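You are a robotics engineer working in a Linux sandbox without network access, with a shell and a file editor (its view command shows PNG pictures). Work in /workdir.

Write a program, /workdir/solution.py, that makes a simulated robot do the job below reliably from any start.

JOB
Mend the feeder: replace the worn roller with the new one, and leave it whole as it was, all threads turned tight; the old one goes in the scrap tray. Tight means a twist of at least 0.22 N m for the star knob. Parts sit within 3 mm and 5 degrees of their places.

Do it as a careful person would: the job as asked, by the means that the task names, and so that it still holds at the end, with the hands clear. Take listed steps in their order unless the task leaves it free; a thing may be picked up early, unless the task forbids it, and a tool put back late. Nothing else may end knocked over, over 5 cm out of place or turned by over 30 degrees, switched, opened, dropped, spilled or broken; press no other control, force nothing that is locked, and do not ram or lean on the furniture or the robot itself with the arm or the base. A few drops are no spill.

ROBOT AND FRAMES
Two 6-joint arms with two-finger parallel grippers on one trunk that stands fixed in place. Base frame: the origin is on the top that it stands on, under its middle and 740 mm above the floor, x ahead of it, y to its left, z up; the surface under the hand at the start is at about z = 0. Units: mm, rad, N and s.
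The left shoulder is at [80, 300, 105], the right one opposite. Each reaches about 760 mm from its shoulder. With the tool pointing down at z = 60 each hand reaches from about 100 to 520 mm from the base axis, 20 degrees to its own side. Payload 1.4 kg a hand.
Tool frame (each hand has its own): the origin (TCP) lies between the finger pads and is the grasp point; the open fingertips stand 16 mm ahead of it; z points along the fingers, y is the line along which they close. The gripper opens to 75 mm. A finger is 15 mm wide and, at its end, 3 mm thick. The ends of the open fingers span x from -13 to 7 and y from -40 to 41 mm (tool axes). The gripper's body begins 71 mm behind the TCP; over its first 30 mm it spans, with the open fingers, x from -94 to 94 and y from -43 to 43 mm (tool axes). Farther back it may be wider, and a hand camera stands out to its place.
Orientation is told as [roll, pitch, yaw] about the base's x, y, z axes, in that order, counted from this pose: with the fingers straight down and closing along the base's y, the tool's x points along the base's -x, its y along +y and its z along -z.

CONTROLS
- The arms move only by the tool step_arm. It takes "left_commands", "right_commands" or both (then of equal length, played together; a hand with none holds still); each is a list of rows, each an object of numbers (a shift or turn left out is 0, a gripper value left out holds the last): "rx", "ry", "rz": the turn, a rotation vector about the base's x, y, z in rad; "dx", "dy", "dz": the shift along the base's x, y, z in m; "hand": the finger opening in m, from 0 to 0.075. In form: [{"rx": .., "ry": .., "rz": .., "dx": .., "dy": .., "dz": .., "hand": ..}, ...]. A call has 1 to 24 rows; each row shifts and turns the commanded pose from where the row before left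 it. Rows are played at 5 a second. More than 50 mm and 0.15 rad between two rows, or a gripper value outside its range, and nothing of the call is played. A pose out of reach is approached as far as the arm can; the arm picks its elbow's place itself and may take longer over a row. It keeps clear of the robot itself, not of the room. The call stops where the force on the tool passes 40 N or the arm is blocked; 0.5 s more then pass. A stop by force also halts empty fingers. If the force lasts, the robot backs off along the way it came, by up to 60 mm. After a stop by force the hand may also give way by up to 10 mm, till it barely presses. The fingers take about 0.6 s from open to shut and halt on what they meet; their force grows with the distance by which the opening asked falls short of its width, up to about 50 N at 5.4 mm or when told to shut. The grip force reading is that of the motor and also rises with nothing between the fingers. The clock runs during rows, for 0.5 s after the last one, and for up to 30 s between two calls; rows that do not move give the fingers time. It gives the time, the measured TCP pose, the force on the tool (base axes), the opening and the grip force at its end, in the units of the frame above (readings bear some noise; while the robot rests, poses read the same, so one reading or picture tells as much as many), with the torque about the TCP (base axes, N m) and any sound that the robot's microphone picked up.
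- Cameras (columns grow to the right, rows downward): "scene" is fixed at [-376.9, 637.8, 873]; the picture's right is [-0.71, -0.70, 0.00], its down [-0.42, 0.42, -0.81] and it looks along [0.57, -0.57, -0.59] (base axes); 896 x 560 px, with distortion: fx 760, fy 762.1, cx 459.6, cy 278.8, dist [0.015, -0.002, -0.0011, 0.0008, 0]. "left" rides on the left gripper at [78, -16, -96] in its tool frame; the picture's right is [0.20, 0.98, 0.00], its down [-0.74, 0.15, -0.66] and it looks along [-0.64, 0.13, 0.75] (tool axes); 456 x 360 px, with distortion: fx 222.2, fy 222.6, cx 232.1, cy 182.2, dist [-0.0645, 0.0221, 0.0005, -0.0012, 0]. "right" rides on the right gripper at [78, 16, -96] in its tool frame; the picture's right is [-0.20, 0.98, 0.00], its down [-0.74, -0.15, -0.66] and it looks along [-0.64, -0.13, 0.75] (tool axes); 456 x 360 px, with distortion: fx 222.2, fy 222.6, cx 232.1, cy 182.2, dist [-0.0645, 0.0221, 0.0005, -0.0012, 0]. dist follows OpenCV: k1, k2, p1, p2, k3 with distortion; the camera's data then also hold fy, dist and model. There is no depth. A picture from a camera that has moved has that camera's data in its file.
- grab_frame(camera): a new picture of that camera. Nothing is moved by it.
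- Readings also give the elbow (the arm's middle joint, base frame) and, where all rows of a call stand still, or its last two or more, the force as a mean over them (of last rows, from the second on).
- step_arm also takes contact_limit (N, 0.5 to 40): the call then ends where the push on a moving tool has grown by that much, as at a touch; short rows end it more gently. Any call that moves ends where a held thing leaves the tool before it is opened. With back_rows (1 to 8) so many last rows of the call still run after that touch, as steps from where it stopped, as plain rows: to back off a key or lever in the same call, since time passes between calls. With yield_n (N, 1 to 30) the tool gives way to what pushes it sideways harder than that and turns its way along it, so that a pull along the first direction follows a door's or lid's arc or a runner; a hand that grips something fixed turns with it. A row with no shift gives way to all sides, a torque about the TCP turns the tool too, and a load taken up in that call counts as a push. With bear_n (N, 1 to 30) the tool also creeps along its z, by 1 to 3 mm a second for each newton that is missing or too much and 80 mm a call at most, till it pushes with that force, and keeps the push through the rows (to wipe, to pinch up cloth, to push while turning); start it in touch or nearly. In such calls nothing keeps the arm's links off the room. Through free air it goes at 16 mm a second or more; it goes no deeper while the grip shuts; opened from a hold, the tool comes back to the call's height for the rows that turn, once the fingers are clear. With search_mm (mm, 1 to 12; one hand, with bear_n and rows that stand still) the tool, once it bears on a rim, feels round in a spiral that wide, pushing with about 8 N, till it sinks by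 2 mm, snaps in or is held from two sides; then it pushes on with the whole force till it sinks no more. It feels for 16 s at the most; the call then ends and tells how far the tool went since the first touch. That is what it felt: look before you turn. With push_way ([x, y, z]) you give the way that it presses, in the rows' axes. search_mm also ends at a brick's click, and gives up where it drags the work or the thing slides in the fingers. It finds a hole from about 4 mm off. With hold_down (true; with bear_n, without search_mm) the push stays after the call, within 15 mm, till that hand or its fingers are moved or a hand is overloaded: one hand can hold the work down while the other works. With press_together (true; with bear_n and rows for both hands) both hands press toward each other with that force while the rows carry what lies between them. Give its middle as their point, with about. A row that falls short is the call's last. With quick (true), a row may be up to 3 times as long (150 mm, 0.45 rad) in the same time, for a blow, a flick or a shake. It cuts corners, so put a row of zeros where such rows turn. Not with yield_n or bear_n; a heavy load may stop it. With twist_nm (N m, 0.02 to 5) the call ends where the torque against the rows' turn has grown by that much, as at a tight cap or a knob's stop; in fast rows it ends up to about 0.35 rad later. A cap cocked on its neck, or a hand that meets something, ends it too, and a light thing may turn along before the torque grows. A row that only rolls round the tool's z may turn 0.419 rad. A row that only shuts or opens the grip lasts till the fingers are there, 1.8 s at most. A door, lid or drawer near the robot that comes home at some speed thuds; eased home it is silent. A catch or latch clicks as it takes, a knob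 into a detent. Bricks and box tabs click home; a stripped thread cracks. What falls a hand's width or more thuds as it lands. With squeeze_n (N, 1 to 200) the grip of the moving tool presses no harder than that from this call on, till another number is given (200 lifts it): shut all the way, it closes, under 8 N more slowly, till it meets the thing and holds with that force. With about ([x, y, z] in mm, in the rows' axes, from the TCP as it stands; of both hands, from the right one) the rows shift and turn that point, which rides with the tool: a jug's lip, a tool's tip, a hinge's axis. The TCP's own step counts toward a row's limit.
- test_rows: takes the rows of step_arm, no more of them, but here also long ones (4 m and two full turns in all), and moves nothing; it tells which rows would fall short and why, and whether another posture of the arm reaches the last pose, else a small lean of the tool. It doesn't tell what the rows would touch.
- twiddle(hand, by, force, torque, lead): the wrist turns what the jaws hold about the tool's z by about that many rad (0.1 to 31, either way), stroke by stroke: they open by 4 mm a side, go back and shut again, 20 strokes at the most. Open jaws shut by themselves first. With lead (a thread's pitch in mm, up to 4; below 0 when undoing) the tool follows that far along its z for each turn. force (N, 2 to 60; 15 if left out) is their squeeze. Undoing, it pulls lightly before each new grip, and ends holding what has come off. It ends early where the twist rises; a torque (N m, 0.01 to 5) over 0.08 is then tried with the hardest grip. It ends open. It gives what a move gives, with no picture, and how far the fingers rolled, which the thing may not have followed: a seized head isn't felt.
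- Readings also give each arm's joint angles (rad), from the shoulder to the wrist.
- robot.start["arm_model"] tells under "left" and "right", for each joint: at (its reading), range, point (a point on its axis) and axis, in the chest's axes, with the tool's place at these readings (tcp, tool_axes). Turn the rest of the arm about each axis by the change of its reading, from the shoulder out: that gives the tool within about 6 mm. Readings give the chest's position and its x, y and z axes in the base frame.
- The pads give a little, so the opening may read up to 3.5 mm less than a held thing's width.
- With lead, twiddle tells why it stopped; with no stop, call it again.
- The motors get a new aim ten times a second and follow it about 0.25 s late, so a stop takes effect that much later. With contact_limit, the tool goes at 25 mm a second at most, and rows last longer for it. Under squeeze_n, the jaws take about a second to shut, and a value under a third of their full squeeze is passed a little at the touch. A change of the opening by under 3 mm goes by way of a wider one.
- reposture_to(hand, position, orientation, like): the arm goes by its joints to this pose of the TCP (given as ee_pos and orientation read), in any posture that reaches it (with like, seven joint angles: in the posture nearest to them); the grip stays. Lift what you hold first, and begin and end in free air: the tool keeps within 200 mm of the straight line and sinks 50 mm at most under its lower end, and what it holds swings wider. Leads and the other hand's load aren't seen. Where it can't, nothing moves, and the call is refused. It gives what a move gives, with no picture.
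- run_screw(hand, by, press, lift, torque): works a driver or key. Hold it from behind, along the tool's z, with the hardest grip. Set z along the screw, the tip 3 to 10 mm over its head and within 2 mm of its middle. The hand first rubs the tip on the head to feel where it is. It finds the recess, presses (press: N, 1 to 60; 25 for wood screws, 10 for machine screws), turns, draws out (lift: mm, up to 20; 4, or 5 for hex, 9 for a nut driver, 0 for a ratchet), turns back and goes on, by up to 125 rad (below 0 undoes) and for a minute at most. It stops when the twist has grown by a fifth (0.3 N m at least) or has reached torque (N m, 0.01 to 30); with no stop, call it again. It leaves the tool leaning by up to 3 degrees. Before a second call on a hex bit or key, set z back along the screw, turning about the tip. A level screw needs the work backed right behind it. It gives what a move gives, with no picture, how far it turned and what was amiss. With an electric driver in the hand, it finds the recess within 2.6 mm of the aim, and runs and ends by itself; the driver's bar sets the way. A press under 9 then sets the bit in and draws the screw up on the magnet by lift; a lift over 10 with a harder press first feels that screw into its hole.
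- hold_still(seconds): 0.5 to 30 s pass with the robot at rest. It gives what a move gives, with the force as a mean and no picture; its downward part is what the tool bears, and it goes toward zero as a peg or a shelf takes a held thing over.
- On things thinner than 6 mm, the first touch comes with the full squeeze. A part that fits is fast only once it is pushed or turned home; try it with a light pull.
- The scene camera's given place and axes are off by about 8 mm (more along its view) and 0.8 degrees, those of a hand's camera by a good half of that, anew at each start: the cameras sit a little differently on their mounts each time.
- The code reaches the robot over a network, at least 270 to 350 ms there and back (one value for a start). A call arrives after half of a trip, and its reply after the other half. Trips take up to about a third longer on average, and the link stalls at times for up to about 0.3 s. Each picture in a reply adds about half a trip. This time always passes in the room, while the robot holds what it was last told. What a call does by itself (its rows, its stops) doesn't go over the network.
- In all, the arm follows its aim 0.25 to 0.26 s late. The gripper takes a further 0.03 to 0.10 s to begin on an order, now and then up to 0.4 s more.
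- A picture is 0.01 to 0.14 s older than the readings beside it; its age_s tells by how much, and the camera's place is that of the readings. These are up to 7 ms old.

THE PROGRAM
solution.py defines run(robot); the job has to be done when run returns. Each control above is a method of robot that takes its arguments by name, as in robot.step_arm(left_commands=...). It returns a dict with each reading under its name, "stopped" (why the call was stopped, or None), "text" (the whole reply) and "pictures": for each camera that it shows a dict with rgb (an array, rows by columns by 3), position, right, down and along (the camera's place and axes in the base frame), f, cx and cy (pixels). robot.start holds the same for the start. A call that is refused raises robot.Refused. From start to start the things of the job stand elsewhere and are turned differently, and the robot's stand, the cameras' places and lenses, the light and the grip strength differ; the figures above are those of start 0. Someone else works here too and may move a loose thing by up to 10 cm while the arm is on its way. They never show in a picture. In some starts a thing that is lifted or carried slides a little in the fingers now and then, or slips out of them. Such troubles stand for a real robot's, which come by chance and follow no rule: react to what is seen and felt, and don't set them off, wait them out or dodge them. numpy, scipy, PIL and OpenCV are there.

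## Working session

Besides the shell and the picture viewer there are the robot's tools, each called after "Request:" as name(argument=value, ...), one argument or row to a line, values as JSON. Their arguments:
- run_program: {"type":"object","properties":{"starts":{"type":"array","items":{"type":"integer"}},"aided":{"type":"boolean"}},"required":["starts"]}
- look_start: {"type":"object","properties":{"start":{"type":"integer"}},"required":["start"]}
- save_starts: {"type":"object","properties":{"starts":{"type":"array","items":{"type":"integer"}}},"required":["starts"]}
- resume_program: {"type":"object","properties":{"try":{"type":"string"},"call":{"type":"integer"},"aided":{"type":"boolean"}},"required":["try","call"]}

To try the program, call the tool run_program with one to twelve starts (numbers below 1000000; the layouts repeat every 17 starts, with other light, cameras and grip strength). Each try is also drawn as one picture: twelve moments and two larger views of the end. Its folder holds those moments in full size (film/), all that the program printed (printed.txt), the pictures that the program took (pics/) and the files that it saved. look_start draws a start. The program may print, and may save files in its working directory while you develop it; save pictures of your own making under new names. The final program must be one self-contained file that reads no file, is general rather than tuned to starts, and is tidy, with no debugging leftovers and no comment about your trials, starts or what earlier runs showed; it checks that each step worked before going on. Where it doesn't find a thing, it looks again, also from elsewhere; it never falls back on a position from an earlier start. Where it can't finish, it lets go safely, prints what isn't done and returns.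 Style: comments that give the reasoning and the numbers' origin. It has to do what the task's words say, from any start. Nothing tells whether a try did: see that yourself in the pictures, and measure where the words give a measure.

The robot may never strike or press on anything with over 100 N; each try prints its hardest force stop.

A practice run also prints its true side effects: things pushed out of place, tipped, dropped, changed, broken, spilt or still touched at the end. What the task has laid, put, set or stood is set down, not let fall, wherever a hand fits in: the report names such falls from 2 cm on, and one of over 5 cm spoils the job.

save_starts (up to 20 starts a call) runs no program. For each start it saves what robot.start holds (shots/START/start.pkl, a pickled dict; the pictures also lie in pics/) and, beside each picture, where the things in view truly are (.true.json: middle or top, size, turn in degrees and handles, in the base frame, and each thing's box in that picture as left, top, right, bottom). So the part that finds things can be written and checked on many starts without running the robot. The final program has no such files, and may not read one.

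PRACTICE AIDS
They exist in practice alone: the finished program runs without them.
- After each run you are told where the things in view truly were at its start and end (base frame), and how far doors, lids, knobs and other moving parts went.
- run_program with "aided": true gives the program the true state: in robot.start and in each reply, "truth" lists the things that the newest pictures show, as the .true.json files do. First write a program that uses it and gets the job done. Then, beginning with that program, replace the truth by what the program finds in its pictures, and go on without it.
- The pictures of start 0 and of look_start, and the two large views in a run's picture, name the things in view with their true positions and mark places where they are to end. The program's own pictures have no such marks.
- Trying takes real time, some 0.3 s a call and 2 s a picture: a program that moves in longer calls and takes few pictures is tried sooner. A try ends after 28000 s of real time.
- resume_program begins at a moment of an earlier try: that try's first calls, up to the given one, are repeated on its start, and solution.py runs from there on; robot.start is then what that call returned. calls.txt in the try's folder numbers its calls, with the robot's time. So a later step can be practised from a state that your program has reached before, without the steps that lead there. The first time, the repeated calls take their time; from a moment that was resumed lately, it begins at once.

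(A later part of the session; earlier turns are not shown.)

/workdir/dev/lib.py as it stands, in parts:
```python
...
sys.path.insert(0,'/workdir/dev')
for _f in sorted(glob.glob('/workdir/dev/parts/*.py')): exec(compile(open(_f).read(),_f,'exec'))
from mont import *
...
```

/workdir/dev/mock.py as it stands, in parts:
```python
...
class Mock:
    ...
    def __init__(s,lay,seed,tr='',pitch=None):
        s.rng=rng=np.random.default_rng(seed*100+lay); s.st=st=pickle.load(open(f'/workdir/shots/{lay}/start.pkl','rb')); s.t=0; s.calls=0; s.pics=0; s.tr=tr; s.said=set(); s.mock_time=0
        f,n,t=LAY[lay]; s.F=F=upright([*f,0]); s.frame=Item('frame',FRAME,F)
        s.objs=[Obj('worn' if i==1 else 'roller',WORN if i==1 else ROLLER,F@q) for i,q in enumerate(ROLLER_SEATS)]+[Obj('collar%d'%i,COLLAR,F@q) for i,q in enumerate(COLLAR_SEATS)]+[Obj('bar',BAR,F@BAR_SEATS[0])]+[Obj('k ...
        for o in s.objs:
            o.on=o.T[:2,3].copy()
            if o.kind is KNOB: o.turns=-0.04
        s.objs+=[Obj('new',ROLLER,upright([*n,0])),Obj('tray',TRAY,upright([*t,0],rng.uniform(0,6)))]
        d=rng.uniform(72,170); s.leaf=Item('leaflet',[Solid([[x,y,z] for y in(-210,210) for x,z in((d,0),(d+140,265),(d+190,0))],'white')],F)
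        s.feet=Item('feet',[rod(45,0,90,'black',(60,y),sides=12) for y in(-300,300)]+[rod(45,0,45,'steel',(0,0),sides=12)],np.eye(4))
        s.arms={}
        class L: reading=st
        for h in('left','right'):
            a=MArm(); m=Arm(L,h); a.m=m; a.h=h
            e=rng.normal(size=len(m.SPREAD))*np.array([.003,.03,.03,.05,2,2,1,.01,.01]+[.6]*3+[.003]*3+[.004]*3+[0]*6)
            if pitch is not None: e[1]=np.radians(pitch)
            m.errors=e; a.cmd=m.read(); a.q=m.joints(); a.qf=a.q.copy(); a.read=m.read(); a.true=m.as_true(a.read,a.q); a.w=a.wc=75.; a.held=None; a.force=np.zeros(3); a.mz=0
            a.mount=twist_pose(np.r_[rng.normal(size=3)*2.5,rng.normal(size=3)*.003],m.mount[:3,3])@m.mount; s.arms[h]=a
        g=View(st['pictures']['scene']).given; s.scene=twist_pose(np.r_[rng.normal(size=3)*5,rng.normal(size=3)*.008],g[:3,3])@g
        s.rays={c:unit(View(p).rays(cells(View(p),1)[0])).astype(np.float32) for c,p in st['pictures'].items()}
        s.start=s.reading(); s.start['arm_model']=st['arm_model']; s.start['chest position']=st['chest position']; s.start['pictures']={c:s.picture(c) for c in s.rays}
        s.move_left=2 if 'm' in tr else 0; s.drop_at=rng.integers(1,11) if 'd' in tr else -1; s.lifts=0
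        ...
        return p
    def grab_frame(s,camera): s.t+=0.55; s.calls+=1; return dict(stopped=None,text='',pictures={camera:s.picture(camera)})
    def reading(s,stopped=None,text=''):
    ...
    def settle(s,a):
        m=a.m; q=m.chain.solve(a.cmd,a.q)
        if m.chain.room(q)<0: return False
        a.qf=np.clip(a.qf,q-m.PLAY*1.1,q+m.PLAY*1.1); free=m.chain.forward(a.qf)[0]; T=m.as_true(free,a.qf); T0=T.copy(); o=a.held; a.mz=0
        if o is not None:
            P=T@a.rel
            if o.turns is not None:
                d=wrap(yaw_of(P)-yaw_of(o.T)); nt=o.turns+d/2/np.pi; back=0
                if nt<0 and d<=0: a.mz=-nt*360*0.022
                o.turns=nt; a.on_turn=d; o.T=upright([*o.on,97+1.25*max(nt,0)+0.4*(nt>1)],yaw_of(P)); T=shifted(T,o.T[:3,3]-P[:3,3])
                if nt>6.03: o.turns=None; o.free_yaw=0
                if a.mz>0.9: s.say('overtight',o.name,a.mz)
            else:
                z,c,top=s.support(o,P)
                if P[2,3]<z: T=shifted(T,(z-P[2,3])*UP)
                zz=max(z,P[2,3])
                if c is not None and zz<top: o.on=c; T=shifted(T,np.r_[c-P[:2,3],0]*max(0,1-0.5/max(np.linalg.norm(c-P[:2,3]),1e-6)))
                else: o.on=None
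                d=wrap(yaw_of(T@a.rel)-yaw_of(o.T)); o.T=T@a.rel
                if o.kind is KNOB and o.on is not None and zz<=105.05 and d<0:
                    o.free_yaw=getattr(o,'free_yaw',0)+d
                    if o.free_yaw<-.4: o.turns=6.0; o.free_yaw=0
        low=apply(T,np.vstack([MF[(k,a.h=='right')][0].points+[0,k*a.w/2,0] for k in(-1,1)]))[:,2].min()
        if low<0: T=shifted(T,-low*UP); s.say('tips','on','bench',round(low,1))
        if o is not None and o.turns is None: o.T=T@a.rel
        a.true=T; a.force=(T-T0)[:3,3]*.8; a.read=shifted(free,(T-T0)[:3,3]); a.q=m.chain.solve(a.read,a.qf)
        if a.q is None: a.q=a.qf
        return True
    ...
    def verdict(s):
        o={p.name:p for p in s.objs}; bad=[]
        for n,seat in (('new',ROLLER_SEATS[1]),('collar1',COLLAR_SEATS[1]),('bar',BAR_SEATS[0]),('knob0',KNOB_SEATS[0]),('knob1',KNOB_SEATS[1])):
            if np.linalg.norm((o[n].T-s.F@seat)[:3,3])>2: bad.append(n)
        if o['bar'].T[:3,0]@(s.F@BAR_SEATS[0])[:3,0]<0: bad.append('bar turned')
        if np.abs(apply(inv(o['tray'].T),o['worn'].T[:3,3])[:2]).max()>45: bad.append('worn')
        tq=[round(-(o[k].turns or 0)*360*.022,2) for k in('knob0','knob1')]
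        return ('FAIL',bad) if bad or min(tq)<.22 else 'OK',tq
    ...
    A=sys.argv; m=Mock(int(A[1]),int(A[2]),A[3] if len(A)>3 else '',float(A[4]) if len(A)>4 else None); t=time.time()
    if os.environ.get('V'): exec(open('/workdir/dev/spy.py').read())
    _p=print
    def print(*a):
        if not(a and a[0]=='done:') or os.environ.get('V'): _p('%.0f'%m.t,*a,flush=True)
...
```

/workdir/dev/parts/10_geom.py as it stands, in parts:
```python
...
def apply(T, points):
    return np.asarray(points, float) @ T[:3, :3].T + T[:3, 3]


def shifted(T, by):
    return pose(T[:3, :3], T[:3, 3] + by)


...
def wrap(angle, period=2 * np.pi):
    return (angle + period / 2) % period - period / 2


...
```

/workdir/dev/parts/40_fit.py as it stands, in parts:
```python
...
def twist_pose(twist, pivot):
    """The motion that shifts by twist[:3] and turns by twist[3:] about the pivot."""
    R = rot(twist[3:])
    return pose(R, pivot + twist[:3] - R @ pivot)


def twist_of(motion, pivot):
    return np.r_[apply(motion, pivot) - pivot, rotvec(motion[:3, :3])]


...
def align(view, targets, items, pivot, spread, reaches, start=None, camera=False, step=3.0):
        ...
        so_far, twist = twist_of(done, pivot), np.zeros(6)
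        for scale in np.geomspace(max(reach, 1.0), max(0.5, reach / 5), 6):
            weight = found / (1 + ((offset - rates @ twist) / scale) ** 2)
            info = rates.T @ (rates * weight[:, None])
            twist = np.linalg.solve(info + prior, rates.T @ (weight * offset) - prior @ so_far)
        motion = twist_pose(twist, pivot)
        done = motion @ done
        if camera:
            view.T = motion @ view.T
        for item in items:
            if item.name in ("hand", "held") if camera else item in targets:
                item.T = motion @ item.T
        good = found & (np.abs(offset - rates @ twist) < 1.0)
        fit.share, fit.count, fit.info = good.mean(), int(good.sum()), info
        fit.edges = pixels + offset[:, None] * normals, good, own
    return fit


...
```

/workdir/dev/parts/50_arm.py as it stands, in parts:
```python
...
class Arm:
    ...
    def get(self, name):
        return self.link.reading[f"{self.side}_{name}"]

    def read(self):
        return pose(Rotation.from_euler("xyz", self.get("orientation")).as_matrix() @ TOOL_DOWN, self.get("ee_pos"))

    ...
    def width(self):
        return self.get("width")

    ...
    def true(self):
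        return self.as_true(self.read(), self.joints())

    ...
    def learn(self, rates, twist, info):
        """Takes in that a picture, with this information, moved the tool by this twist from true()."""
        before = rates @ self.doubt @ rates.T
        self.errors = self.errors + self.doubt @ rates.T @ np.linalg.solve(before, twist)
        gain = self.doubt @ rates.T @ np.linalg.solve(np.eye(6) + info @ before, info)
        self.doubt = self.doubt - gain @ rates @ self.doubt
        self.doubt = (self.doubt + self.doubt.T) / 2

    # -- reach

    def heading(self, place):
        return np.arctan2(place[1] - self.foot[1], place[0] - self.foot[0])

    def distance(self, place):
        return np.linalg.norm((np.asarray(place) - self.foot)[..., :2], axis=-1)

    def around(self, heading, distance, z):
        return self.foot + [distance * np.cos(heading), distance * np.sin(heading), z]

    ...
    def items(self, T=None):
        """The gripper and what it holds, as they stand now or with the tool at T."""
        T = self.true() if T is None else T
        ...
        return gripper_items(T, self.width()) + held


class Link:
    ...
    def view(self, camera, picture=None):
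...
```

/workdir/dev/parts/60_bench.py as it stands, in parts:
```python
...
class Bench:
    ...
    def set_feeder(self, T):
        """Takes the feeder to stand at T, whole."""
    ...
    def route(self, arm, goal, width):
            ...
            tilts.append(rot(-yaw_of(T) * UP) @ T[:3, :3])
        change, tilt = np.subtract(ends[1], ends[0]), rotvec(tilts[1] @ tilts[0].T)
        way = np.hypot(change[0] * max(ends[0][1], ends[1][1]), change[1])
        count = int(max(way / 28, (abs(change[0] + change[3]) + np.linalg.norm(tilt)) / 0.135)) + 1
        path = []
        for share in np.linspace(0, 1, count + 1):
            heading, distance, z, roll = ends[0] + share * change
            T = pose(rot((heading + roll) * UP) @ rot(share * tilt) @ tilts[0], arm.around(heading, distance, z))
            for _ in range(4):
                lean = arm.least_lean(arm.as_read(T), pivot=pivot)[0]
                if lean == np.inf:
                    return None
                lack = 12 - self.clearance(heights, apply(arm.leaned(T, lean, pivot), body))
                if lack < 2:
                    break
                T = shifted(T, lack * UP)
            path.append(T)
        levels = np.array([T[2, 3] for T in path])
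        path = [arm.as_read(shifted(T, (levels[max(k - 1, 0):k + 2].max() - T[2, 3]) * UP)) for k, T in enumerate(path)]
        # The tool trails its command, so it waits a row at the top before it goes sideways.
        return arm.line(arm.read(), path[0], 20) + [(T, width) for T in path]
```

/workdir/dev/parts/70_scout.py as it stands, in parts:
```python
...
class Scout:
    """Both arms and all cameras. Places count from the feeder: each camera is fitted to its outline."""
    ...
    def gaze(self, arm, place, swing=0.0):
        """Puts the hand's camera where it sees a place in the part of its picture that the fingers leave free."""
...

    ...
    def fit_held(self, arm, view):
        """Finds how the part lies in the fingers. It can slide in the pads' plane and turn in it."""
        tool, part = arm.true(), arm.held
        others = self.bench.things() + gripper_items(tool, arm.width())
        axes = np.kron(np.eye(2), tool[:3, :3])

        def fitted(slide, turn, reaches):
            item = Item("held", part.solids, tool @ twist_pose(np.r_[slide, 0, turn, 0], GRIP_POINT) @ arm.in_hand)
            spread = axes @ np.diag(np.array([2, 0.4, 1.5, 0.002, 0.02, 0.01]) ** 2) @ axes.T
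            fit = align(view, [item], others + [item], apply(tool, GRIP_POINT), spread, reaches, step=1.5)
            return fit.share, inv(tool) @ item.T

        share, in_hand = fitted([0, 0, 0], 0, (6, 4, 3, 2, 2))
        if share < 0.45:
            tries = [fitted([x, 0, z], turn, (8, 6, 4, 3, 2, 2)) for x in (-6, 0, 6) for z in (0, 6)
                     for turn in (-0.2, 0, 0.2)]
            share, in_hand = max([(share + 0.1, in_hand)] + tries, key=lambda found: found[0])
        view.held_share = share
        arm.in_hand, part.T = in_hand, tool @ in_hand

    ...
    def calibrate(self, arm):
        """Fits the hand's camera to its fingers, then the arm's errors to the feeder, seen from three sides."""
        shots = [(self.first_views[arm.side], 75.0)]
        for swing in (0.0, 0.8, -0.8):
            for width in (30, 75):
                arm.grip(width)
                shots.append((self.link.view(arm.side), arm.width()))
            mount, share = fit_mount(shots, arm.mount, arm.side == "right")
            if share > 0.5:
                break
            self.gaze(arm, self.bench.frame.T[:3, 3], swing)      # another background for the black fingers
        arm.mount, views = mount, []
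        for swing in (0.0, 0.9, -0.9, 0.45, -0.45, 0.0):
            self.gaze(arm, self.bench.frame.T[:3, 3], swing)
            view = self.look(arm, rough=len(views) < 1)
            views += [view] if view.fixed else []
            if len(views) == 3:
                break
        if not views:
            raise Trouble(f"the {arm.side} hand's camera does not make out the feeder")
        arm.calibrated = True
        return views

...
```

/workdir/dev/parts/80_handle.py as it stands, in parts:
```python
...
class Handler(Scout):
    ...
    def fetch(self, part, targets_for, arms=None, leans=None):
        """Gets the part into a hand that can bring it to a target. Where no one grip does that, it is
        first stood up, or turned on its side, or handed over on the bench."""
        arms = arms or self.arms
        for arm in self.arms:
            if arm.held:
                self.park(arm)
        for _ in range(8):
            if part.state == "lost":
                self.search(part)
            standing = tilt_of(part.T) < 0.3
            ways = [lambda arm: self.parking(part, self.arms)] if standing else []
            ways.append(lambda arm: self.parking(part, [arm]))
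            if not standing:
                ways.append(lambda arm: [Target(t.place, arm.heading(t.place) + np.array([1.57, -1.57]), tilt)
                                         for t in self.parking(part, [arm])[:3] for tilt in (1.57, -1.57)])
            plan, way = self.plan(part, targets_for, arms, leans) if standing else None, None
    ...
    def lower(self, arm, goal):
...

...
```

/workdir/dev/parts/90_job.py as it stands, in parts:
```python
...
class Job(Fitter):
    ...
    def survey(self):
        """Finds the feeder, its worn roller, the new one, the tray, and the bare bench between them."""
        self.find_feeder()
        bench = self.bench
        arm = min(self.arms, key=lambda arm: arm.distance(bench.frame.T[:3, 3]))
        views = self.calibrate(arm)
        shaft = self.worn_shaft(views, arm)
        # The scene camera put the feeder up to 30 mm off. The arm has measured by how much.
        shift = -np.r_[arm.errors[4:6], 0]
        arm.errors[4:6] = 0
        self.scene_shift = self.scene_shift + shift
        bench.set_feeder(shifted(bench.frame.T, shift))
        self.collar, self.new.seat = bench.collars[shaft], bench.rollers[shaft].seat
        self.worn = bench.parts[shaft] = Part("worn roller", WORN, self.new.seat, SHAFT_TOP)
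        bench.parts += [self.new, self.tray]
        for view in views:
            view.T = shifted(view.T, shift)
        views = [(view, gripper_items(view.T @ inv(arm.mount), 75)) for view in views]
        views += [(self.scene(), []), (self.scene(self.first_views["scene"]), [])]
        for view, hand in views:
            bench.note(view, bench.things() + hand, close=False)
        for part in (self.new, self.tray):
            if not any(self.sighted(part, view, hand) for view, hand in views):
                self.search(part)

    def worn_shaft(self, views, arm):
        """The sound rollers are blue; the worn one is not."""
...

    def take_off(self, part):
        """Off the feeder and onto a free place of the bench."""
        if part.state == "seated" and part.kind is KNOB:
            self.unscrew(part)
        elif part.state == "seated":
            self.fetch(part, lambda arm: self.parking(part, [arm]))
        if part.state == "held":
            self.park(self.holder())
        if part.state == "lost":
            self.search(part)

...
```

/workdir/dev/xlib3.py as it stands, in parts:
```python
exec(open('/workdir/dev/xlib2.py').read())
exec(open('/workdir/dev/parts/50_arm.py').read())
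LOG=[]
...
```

```bash
cd /workdir; python3 - <<'EOF'
import re
def sub(f,a,b):
    s=open(f).read(); assert s.count(a)==1,(f,a,s.count(a)); open(f,'w').write(s.replace(a,b))
P='dev/parts/'
sub(P+'60_bench.py','''            for _ in range(4):
                lean = arm.least_lean''','''            for _ in range(8):
                lean = arm.least_lean''')
sub(P+'60_bench.py','''                T = shifted(T, lack * UP)
''','''                # What is too high to get over is the robot itself, and that is passed farther out.
                T = shifted(T, lack * UP if lack < 150 else arm.around(heading, 12, 0) - arm.foot)
''')
sub(P+'50_arm.py','''    # -- reach
''','''    def doubt_feeder(self, T, turn):
        """Allows for a feeder that is turned from T by about this much: to the arm, that is a turn of
        its first joint and a shift of its foot."""
        way = np.zeros(len(self.errors))
        way[0], way[4:6] = self.chain.axes[0, 2], np.cross(UP, self.foot - T[:3, 3])[:2]
        self.doubt = self.doubt + turn ** 2 * np.outer(way, way)

    def shed_error(self):
        """Drops the errors of the first joint and the foot's place, which are truly the feeder's, and
        gives the motion that this makes of all that the arm has measured."""
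        error = twist_pose(np.r_[self.errors[4:6], 0, self.chain.axes[0] * self.errors[0]], self.foot)
        self.errors[[0, 4, 5]] = 0
        return inv(error)

    # -- reach
''')
sub(P+'70_scout.py','''        for swing in (0.0, 0.9, -0.9, 0.45, -0.45, 0.0):
            self.gaze(arm, self.bench.frame.T[:3, 3], swing)
''','''        for y, swing in ((0, 0.0), (70, 0.8), (-70, -0.8), (-70, 0.4), (70, -0.4), (0, 0.0)):
            self.gaze(arm, apply(self.bench.frame.T, [0, y, 0]), swing)
''')
sub(P+'90_job.py','''        views = self.calibrate(arm)
        shaft = self.worn_shaft(views, arm)
        # The scene camera put the feeder up to 30 mm off. The arm has measured by how much.
        shift = -np.r_[arm.errors[4:6], 0]
        arm.errors[4:6] = 0
        self.scene_shift = self.scene_shift + shift
        bench.set_feeder(shifted(bench.frame.T, shift))
''','''        arm.doubt_feeder(bench.frame.T, 0.06)
        views = self.calibrate(arm)
        shaft = self.worn_shaft(views, arm)
        # The scene camera put the feeder up to 30 mm off. The arm has measured by how much.
        motion, was = arm.shed_error(), bench.frame.T
        bench.set_feeder(motion @ was)
        self.scene_shift = gap(was, bench.frame.T)[0]
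''')
sub(P+'90_job.py','''            view.T = shifted(view.T, shift)
''','''            view.T = motion @ view.T
''')
EOF
cat > dev/wrap.py <<'EOF'
# development wrapper: runs the parts with tracing and logs.  solution.py:  RESUME=None; exec(open('/workdir/dev/wrap.py').read())
import sys,types,glob,time,pickle,builtins,traceback,os
S=types.ModuleType('sol'); sys.modules['sol']=S; G=S.__dict__
for _f in sorted(glob.glob('/workdir/dev/parts/*.py')): exec(compile(open(_f).read(),_f,'exec'),G)
G['time']=time; exec(open('/workdir/dev/spy.py').read(),G)
np=S.np; np.set_printoptions(precision=2,suppress=True,linewidth=200)
KINDS={n:v for n,v in G.items() if isinstance(v,S.Kind)}
SHARED={**KINDS,**{n+'.solids':k.solids for n,k in KINDS.items()},'FRAME':S.FRAME}
class Rec:
    def __init__(s,robot): s.r=robot; s.Refused=robot.Refused; s.start=robot.start; s.n=0; s.t=robot.start.get('t',0); s.log=open('log.pkl','wb'); s.truth=robot.start.get('truth')
    def put(s,**e): pickle.dump(dict(e,n=s.n,t=s.t),s.log); s.log.flush()
    def __getattr__(s,name):
        def f(**k):
            r=getattr(s.r,name)(**k); s.n+=1; s.t=r.get('t',s.t); s.truth=r.get('truth',s.truth)
            s.put(what='call',name=name,args=k,reply={a:b for a,b in r.items() if a!='pictures' or name=='grab_frame'})
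            if r.get('stopped'): G['print']('   STOP',r['stopped'])
            snd=[l for l in r.get('text','').split('\n') if 'sound' in l.lower() or 'heard' in l.lower()]
            if snd: G['print']('   SOUND',snd)
            return r
        return f
def kname(k): return next(n for n,v in KINDS.items() if v is k)
def run(robot):
    rec=Rec(robot); out=open('trace.txt','w')
    def pr(*a):
        line=f'{rec.t:.0f} #{rec.n} '+' '.join(map(str,a)); out.write(line+'\n'); out.flush()
        if not str(a[0]).startswith(' '): builtins.print(line)
    G['print']=pr; SHARED['robot']=rec
    rec.put(what='start',start=robot.start)
    _look=S.Scout.look
    def look(self,arm,rough=False):
        before=arm.true(); v=_look(self,arm,rough); sh,tu=S.gap(before,arm.true())
        rec.put(what='look',side=arm.side,T=v.T,fixed=v.fixed,tool=arm.true(),mount=arm.mount,width=arm.width(),errors=arm.errors,frame=self.bench.frame.T,held=arm.held and arm.held.name,in_hand=arm.in_hand,
                parts=[(p.name,kname(p.kind),p.state,p.T) for p in self.bench.parts])
        pr('     look',arm.side,'fixed' if v.fixed else 'NOT FIXED','%.2f/%d'%G.get('last_fit',(0,0)),'moved',sh.round(1),np.degrees(tu).round(1),
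           *(['held %.2f'%getattr(v,'held_share',-1),S.twist_of(arm.in_hand@S.inv(arm.taken_as),S.GRIP_POINT)*[1,1,1,57,57,57]] if arm.held else []))
        return v
    S.Scout.look=look
    _align=S.align
    def align(*a,**k):
        f=_align(*a,**k)
        if k.get('camera'): G['last_fit']=(f.share,f.count)
        return f
    G['align']=align
    ids={id(v):n for n,v in SHARED.items()}
    class Pk(pickle.Pickler):
        def persistent_id(s,o): return ids.get(id(o))
    class Un(pickle.Unpickler):
        def persistent_load(s,n): return SHARED[n]
    _see=S.Job.see_through
    def see(self,step,*parts):
        if step.__name__ in('take_off','scrap','put_on'):
            k=[s[1:] for s in _steps(self)].index((step,*parts)); Pk(open(f'state_{rec.n}.pkl','wb')).dump((k,self.__dict__)); pr('  STATE',k,'call',rec.n)
        return _see(self,step,*parts)
    _steps=S.Job.steps; S.Job.see_through=see
    if RESUME:
        k,d=Un(open(RESUME,'rb')).load()
        S.Job.__init__=lambda self,robot: self.__dict__.update(d); S.Job.survey=lambda self:None; S.Job.steps=lambda self:_steps(self)[k:STOP]
    t=time.time()
    try: S.run(rec)
    except Exception: pr(traceback.format_exc())
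    pr('END real %.0f cpu %.0f'%(time.time()-t,time.process_time()))
EOF
cat > /tmp/tw.py <<'EOF'
import sys,os
exec(open('/workdir/dev/mock.py').read().split("if __name__")[0])
m=Mock(int(sys.argv[1]),0,'n',None)
os.makedirs('/tmp/w',exist_ok=True); os.chdir('/tmp/w')
g={'RESUME':None}; exec(open('/workdir/dev/wrap.py').read(),g); g['run'](m); print(m.verdict())
EOF
(python3 dev/mock.py 3 0 > /tmp/m3.txt 2>&1 &) ; python3 /tmp/tw.py 10; cat /tmp/m3.txt; head -40 /tmp/w/trace.txt; ls -la /tmp/w
```

```text
121 #45 done: take off the left knob
240 #88 done: take off the right knob
264 #104 done: take off the bar
288 #120 done: take off the collar
315 #136 done: put the worn roller in the scrap tray
348 #155 done: put on the new roller
375 #172 done: put on the collar
400 #189 done: put on the bar
514 #228 done: put on the right knob
   MOCK t=632 overtight knob1 0.9891174371157728
   MOCK t=632 overtight knob1 0.9891284528720048
   MOCK t=633 overtight knob1 1.0991305847458595
   MOCK t=633 overtight knob1 1.0991420466528552
   MOCK t=634 overtight knob1 1.0991420478809848
636 #274 done: put on the left knob
642 #275 END real 55 cpu 52
('OK', [np.float64(0.43), np.float64(1.09)])
RESULT ['3', '0'] ('OK', [np.float64(0.43), np.float64(0.43)]) sim 608 calls 257 pics 65 cpu 28 (mock 17)
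21 #11      look left fixed 0.78/353 moved [-33.9   5.1   2.7] [ 0.4 -1.  15.1]
24 #13      look left fixed 0.76/402 moved [-6.8  1.1 -0.7] [0. 0. 0.]
28 #15      look left fixed 0.88/325 moved [-0.4  1.6  0.2] [-0.1  0.1  0. ]
28 #15    calibrate left -> _  2.6s
28 #16    sighted new roller _ _ -> False  
28 #16    sighted new roller _ _ -> True  
28 #16    sighted scrap tray _ _ -> False  
28 #16    sighted scrap tray _ _ -> False  
28 #16    sighted scrap tray _ _ -> True  
28 #16   STATE 0 call 16
28 #16    winder left knob -> W(left,0,90)  
32 #18      look left fixed 0.98/320 moved [ 4.1 -4.8 -0.1] [-0.2  0.1  0. ]
34 #20      look left fixed 0.98/289 moved [-0.1 -0.5  0.1] [0. 0. 0.]
34 #20    sight_knob W(left,0,90) -> 96.98  
101 #34    pulls_off -> False  
108 #36    pulls_off -> True  
108 #37      look left fixed 1.00/131 moved [ 3.  -0.7  0. ] [ 0.1 -0.3  0.1] held 1.00 [0.25 0.05 0.03 0.   0.08 0.01]
111 #38    carry left _ -> (_,<[315.0, 240.0, 0.0] y15 t0>)  
111 #39      look left fixed 0.85/254 moved [-2.  -2.9  0.4] [-0.1 -0.2 -0. ] held 1.00 [ 0.28  0.07  0.    0.    0.1  -0.03]
121 #45      look left fixed 0.87/212 moved [-0.5 -0.2  0.1] [ 0. -0. -0.]
121 #45    track left knob _ left -> True  
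121 #45    put left <[315.0, 240.0, 0.0] y15 t0> -> None  
121 #45 done: take off the left knob
121 #45   STATE 1 call 45
136 #53      look right fixed 0.87/305 moved [ 10.9 -11.2  -7.4] [-1.9  1.8 -0.1]
139 #55      look right fixed 0.87/285 moved [ 0.1 -0.7 -0.2] [0.1 0.2 0.1]
145 #57      look right fixed 0.85/392 moved [-0.2  0.6 -0.3] [-0.3 -0.2  0. ]
145 #57    calibrate right -> _  2.3s
145 #57    winder right knob -> W(right,0.09,90)  
145 #57    winder right knob -> W(right,0.09,90)  2.3s
148 #59      look right fixed 0.99/133 moved [0.1 0.8 0.2] [-0.1 -0.1  0.1]
149 #61      look right fixed 1.00/114 moved [-0.   0.1  0.2] [-0. -0. -0.]
149 #61    sight_knob W(right,0.09,90) -> 96.94  
211 #74    pulls_off -> False  
219 #77    pulls_off -> False  
226 #79    pulls_off -> True  
226 #80      look right fixed 0.99/253 moved [ 0.3  0.2 -0. ] [ 0.   0.2 -0. ] held 1.00 [-0.15 -0.1  -1.01 -0.    0.16  0.01]
231 #81    carry right _ -> (_,<[345.0, -150.0, 0.0] y-0 t0>)  
231 #82      look right fixed 0.82/254 moved [ 0.9  0.3 -0.1] [-0.1 -0.  -0. ] held 1.00 [-0.1  -0.11 -1.09 -0.    0.18  0.02]
240 #88      look right fixed 0.85/222 moved [ 0.   0.1 -0.1] [0. 0. 0.]
total 162268
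drwxr-xr-x 2 agent agent     4096 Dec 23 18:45 .
drwxrwxrwt 5 root  root      4096 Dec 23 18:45 ..
-rw-r--r-- 1 agent agent 38154626 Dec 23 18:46 log.pkl
-rw-r--r-- 1 agent agent 12795807 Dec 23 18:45 state_104.pkl
-rw-r--r-- 1 agent agent 12795972 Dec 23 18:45 state_120.pkl
-rw-r--r-- 1 agent agent 12796127 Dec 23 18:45 state_136.pkl
-rw-r--r-- 1 agent agent 12796137 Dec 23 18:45 state_155.pkl
-rw-r--r-- 1 agent agent 12794669 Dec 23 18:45 state_16.pkl
-rw-r--r-- 1 agent agent 12796137 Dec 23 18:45 state_172.pkl
-rw-r--r-- 1 agent agent 12796127 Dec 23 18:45 state_189.pkl
-rw-r--r-- 1 agent agent 12796117 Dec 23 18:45 state_228.pkl
-rw-r--r-- 1 agent agent 12795171 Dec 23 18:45 state_45.pkl
-rw-r--r-- 1 agent agent 12795652 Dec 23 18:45 state_88.pkl
-rw-r--r-- 1 agent agent    11509 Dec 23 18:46 trace.txt
```

```bash
cd /workdir; df -h /workdir /tmp | cat; tail -22 /tmp/w/trace.txt; du -sh runs; python3 - <<'EOF'
import pickle,numpy as np
f=open('/tmp/w/log.pkl','rb')
try:
    while True:
        e=pickle.load(f)
        if e['what']=='call' and e['n']>262 and e['name']=='step_arm':
            a=e['args']; rows=a.get('left_commands'); print(e['n'],len(rows),{k:v for k,v in a.items() if 'comm' not in k},'rz',[round(np.degrees(r['rz'])) for r in rows],e['reply']['stopped'],np.round(e['reply']['left_ft_torque'],2),e['reply']['left_width'])
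except EOFError: pass
EOF
```

```text
Filesystem      Size  Used Avail Use% Mounted on
/dev/vda        252G  1.9G   80G   3% /
/dev/vda        252G  1.9G   80G   3% /
514 #228 done: put on the right knob
514 #228   STATE 9 call 228
514 #228    winder left knob -> W(left,0,90)  
514 #228    plan left knob _ _ _ -> (left,<[0.0, 0.0, 24.0] y-0 t0>)  
525 #232      look left fixed 0.87/209 moved [ 0.4 -0.   0.6] [-0.  -0.1 -0. ]
525 #232    track left knob _ left -> True  
529 #234      look left fixed 0.82/103 moved [-0.1  0.   0.3] [-0. -0.  0.]
529 #234    track left knob _ left -> True  
534 #238      look left fixed 0.85/160 moved [-0.  -0.1  0.2] [0. 0. 0.] held 1.00 [-0.14  0.04 -0.03  0.   -0.2  -0.08]
534 #238    take left left knob <[0.0, 0.0, 24.0] y-0 t0> -> None  
537 #239    carry left _ -> (_,<[371.7, 162.2, 97.0] y2 t0>)  
537 #240      look left fixed 1.00/490 moved [ 1.1 -0.3 -0.2] [-0.  -0.2 -0. ] held 1.00 [-0.16  0.04  0.   -0.   -0.33 -0.11]
539 #243      look left fixed 0.87/440 moved [ 0.   0.  -0.2] [-0.  0.  0.] held 1.00 [-0.07  0.01 -0.08 -0.   -0.24 -0.16]
539 #243    line_up left <[371.7, 162.2, 97.0] y2 t0> -> None  
548 #247    pulls_off -> False  
548 #247    start_thread W(left,0,90) -> None  
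619 #261    STOP twist
634 #271    wring 0.44 -> True  
636 #274      look left fixed 0.98/235 moved [ 0.6 -1.  -0.2] [-0.1 -0.1  0. ]
636 #274    sight_knob W(left,0,90) -> 96.66  
636 #274 done: put on the left knob
642 #275 END real 55 cpu 52
275M	runs
263 3 {} rz [-5, 0, 0] None [0.   0.   0.08] 32.2
264 3 {} rz [-5, 0, 0] None [0.  0.  0.1] 32.2
265 3 {} rz [-5, 0, 0] None [0.   0.   0.05] 32.2
266 3 {} rz [-5, 0, 0] None [0.   0.   0.05] 32.2
267 3 {} rz [-5, 0, 0] None [0.   0.   0.12] 32.2
268 3 {} rz [-5, 0, 0] None [0.   0.   0.05] 32.2
269 3 {} rz [-5, 0, 0] None [0.   0.   0.07] 32.2
270 3 {} rz [-5, 0, 0] None [0.  0.  0.1] 32.2
271 3 {} rz [-5, 0, 0] None [0.   0.   1.14] 32.2
272 1 {} rz [1] None [0.  0.  0.1] 32.2
273 1 {} rz [0] None [ 0.    0.   -0.03] 54.0
275 21 {} rz [0, 0, 0, 8, 8, 8, 8, 7, 8, 8, 8, 8, 8, 8, 8, 8, 8, 8, 8, 8, 7] None [0.   0.   0.02] 54.0
```

```bash
cd /workdir; sed -i 's/if nt<0 and d<=0: a.mz/if nt<0 and d<=2e-3: a.mz/' dev/mock.py
python3 - <<'EOF'
s=open('dev/wrap.py').read()
s=s.replace("""            k=[s[1:] for s in _steps(self)]""","""            if id(self.first_views) not in ids: pickle.dump(self.first_views,open('first.pkl','wb')); ids[id(self.first_views)]='first'
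            k=[s[1:] for s in _steps(self)]""")
s=s.replace("        k,d=Un(open(RESUME","        SHARED['first']=pickle.load(open(os.path.dirname(RESUME)+'/first.pkl','rb'))\n        k,d=Un(open(RESUME")
open('dev/wrap.py','w').write(s)
EOF
cat > solution.py <<'EOF'
RESUME, STOP = None, None
exec(open('/workdir/dev/wrap.py').read())
EOF
python3 /tmp/tw.py 1 | tail -2
mkdir -p /tmp/mk; cat > dev/many2.sh <<'EOF'
#!/bin/bash
# many2.sh tag "layouts" seed troubles pitch : one core, logs in /tmp/mk/tag_N.txt
for l in $2; do V=1 nice -n 15 python3 /workdir/dev/mock.py $l $3 ${4:-n} $5 > /tmp/mk/$1_$l.txt 2>&1; done
EOF
chmod +x dev/many2.sh
ALL="0 1 2 3 4 5 6 7 8 9 10 11 12 13 14 15 16"
(setsid nohup sh -c "dev/many2.sh msd '$ALL' 1 msd; dev/many2.sh p4 '$ALL' 2 n 4.5; dev/many2.sh m4 '$ALL' 3 n -4.5" >/dev/null 2>&1 &)
```

```text
618 #266 END real 49 cpu 50
('OK', [np.float64(0.32), np.float64(0.43)])
```

Request:
run_program(
  starts=[0,1,3,6],
  aided=true,
)

```text
start 0: the program ran to its end; ended at 363 s after 142 calls; force stops 0; side effects: unit knob1 is still touched; unit bridge is still touched; picture: runs/013_start0/film.png
truly, at the start (base frame, mm): rubber roller middle [370.0, 10.0, 43.0], turned -90.0 degrees; brass collar middle [370.0, 10.0, 73.0], turned -90.0 degrees; new roller middle [387.0, 272.0, 21.0], turned 31.0 degrees; brass collar middle [370.0, -50.0, 73.0], turned -90.0 degrees; rubber roller middle [370.0, -110.0, 43.0], turned -90.0 degrees; brass collar middle [370.0, -110.0, 73.0], turned -90.0 degrees; bridge bar middle [370.0, -50.0, 90.0], turned -90.0 degrees; star knob middle [370.0, 65.0, 110.0], turned -90.0 degrees; star knob middle [370.0, -165.0, 110.0], turned -90.0 degrees; worn roller middle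 [370.0, -50.0, 43.0], turned -90.0 degrees; scrap tray top [395.0, -341.0, 4.0], turned -115.0 degrees; scrap tray middle [395.0, -341.0, 18.0], turned -115.0 degrees; leaflet middle [655.0, -90.0, 133.0], turned -72.0 degrees; edge band roll middle [700.0, -550.0, 11.0], turned -65.0 degrees
truly, at the end (base frame, mm): rubber roller middle [370.0, 10.0, 43.0], turned -90.0 degrees; brass collar middle [370.0, 10.0, 73.0], turned -90.0 degrees; new roller middle [387.0, 272.0, 21.0], turned 31.0 degrees; brass collar middle [370.0, -50.0, 73.0], turned -90.0 degrees; rubber roller middle [370.0, -110.0, 43.0], turned -90.0 degrees; brass collar middle [370.0, -110.0, 73.0], turned -90.0 degrees; bridge bar middle [370.0, -50.0, 90.0], turned -90.0 degrees; star knob middle [340.0, 150.0, 13.0], turned 0.0 degrees; star knob middle [268.0, -167.0, 27.0], turned -43.0 degrees; worn roller middle [370.0, -50.0, 43.0], turned -90.0 degrees; scrap tray middle [395.0, -341.0, 18.0], turned -115.0 degrees; leaflet middle [655.0, -90.0, 133.0], turned -72.0 degrees
182 #68 done: take off the left knob
292 #98 something is under the right knob
298 #102 something is under the right knob
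305 #106 something is under the right knob
311 #110 something is under the right knob
318 #114 something is under the right knob
324 #118 something is under the right knob
324 #118 giving up, as something is under the right knob; not done: take off the right knob, take off the bar, take off the collar, put the worn roller in the scrap tray, put on the new roller, put on the collar, put on the bar, put on the right knob, put on the left knob
331 #122 something is under the right knob
337 #126 something is under the right knob
344 #130 something is under the right knob
350 #134 something is under the right knob
357 #138 something is under the right knob
363 #142 something is under the right knob
363 #142 the hands are not clear: something is under the right knob
363 #142 END real 1123 cpu 17

start 1: the program ran to its end; ended at 305 s after 117 calls; force stops 0; side effects: unit collar1 is still touched; picture: runs/013_start1/film.png
truly, at the start (base frame, mm): rubber roller middle [370.0, 110.0, 43.0], turned -90.0 degrees; brass collar middle [370.0, 110.0, 73.0], turned -90.0 degrees; new roller middle [203.0, 98.0, 21.0], turned 67.0 degrees; brass collar middle [370.0, 50.0, 73.0], turned -90.0 degrees; rubber roller middle [370.0, -10.0, 43.0], turned -90.0 degrees; brass collar middle [370.0, -10.0, 73.0], turned -90.0 degrees; bridge bar middle [370.0, 50.0, 90.0], turned -90.0 degrees; star knob middle [370.0, 165.0, 110.0], turned -90.0 degrees; star knob middle [370.0, -65.0, 110.0], turned -90.0 degrees; worn roller middle [370.0, 50.0, 43.0], turned -90.0 degrees; scrap tray top [246.0, -147.0, 4.0], turned -125.0 degrees; scrap tray middle [246.0, -147.0, 18.0], turned -125.0 degrees; leaflet middle [617.0, 115.0, 133.0], turned -94.0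 degrees; edge band roll middle [700.0, -450.0, 11.0], turned -65.0 degrees
truly, at the end (base frame, mm): rubber roller middle [370.0, 110.0, 43.0], turned -90.0 degrees; brass collar middle [370.0, 110.0, 73.0], turned -90.0 degrees; new roller middle [203.0, 98.0, 21.0], turned 67.0 degrees; brass collar middle [371.0, 50.0, 107.0], turned -90.0 degrees; rubber roller middle [370.0, -10.0, 43.0], turned -90.0 degrees; brass collar middle [370.0, -10.0, 73.0], turned -90.0 degrees; bridge bar middle [132.0, 11.0, 7.0], turned -90.0 degrees; star knob middle [373.0, 256.0, 13.0], turned -16.0 degrees; star knob middle [267.0, -14.0, 13.0], turned -1.0 degrees; worn roller middle [370.0, 50.0, 43.0], turned -90.0 degrees; leaflet middle [617.0, 115.0, 133.0], turned -94.0 degrees; scrap tray middle [246.0, -147.0, 18.0], turned -125.0 degrees
135 #47 done: take off the left knob
266 #94 done: take off the right knob
291 #110 done: take off the bar
305 #117 the collar cannot be brought to its place with this grip
305 #117 the collar cannot be brought to its place with this grip
305 #117 the collar cannot be brought to its place with this grip
305 #117 the collar cannot be brought to its place with this grip
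305 #117 the collar cannot be brought to its place with this grip
305 #117 the collar cannot be brought to its place with this grip
305 #117 giving up, as the collar cannot be brought to its place with this grip; not done: take off the collar, put the worn roller in the scrap tray, put on the new roller, put on the collar, put on the bar, put on the right knob, put on the left knob
305 #117 the collar cannot be brought to its place with this grip
305 #117 the collar cannot be brought to its place with this grip
305 #117 the collar cannot be brought to its place with this grip
305 #117 the collar cannot be brought to its place with this grip
305 #117 the collar cannot be brought to its place with this grip
305 #117 the collar cannot be brought to its place with this grip
305 #117 the hands are not clear: the collar cannot be brought to its place with this grip
305 #117 END real 952 cpu 22

start 3: the program ran to its end; ended at 687 s after 280 calls; force stops 0; side effects: none; picture: runs/013_start3/film.png
truly, at the start (base frame, mm): rubber roller middle [270.0, 360.0, 43.0], turned -90.0 degrees; brass collar middle [270.0, 360.0, 73.0], turned -90.0 degrees; new roller middle [126.0, 509.0, 21.0], turned -179.0 degrees; brass collar middle [270.0, 300.0, 73.0], turned -90.0 degrees; rubber roller middle [270.0, 240.0, 43.0], turned -90.0 degrees; brass collar middle [270.0, 240.0, 73.0], turned -90.0 degrees; bridge bar middle [270.0, 300.0, 90.0], turned -90.0 degrees; star knob middle [270.0, 415.0, 110.0], turned -90.0 degrees; star knob middle [270.0, 185.0, 110.0], turned -90.0 degrees; worn roller middle [270.0, 300.0, 43.0], turned -90.0 degrees; scrap tray top [193.0, 38.0, 4.0], turned -117.0 degrees; leaflet middle [456.0, 237.0, 133.0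], turned -95.0 degrees; edge band roll middle [600.0, -200.0, 11.0], turned -65.0 degrees; scrap tray middle [193.0, 38.0, 18.0], turned -117.0 degrees
truly, at the end (base frame, mm): rubber roller middle [270.0, 360.0, 43.0], turned -90.0 degrees; brass collar middle [270.0, 360.0, 73.0], turned -90.0 degrees; new roller middle [270.0, 300.0, 43.0], turned 29.0 degrees; brass collar middle [270.0, 300.0, 73.0], turned -92.0 degrees; rubber roller middle [270.0, 240.0, 43.0], turned -90.0 degrees; brass collar middle [270.0, 240.0, 73.0], turned -90.0 degrees; bridge bar middle [269.0, 301.0, 90.0], turned -90.0 degrees; star knob middle [270.0, 415.0, 110.0], turned -37.0 degrees; star knob middle [270.0, 185.0, 110.0], turned -32.0 degrees; worn roller middle [197.0, 39.0, 25.0], turned -75.0 degrees; scrap tray top [193.0, 38.0, 4.0], turned -117.0 degrees; leaflet middle [456.0, 237.0, 133.0], turned -95.0 degrees
133 #47 done: take off the left knob
239 #78 done: take off the right knob
273 #98 done: take off the bar
301 #114 done: take off the collar
331 #130 done: put the worn roller in the scrap tray
370 #151 done: put on the new roller
400 #170 done: put on the collar
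434 #190 done: put on the bar
552 #229 done: put on the right knob
684 #279 done: put on the left knob
687 #280 END real 2347 cpu 31

start 6: the program ran to its end; ended at 742 s after 314 calls; force stops 0; side effects: none; picture: runs/013_start6/film.png
truly, at the start (base frame, mm): rubber roller middle [370.0, 310.0, 43.0], turned -90.0 degrees; brass collar middle [370.0, 310.0, 73.0], turned -90.0 degrees; new roller middle [350.0, 496.0, 21.0], turned 10.0 degrees; brass collar middle [370.0, 250.0, 73.0], turned -90.0 degrees; rubber roller middle [370.0, 190.0, 43.0], turned -90.0 degrees; brass collar middle [370.0, 190.0, 73.0], turned -90.0 degrees; bridge bar middle [370.0, 250.0, 90.0], turned -90.0 degrees; star knob middle [370.0, 365.0, 110.0], turned -90.0 degrees; star knob middle [370.0, 135.0, 110.0], turned -90.0 degrees; worn roller middle [370.0, 250.0, 43.0], turned -90.0 degrees; leaflet middle [571.0, 175.0, 133.0], turned -85.0 degrees; scrap tray middle [300.0, -91.0, 18.0], turned -72.0 degrees; edge band roll middle [700.0, -250.0, 11.0], turned -65.0 degrees
truly, at the end (base frame, mm): rubber roller middle [370.0, 310.0, 43.0], turned -90.0 degrees; brass collar middle [370.0, 310.0, 73.0], turned -90.0 degrees; new roller middle [370.0, 250.0, 43.0], turned -97.0 degrees; brass collar middle [370.0, 250.0, 73.0], turned -140.0 degrees; rubber roller middle [370.0, 190.0, 43.0], turned -90.0 degrees; bridge bar middle [369.0, 251.0, 90.0], turned -90.0 degrees; star knob middle [370.0, 365.0, 110.0], turned -50.0 degrees; star knob middle [370.0, 135.0, 110.0], turned -34.0 degrees; worn roller middle [302.0, -95.0, 25.0], turned -75.0 degrees; scrap tray middle [300.0, -90.0, 18.0], turned -72.0 degrees
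147 #53 done: take off the left knob
257 #86 done: take off the right knob
285 #103 done: take off the bar
311 #119 done: take off the collar
344 #136 done: put the worn roller in the scrap tray
380 #155 done: put on the new roller
406 #172 done: put on the collar
454 #207 done: put on the bar
588 #257 done: put on the right knob
607 #267 the left knob has turned in the fingers
737 #313 done: put on the left knob
742 #314 END real 2471 cpu 36
```

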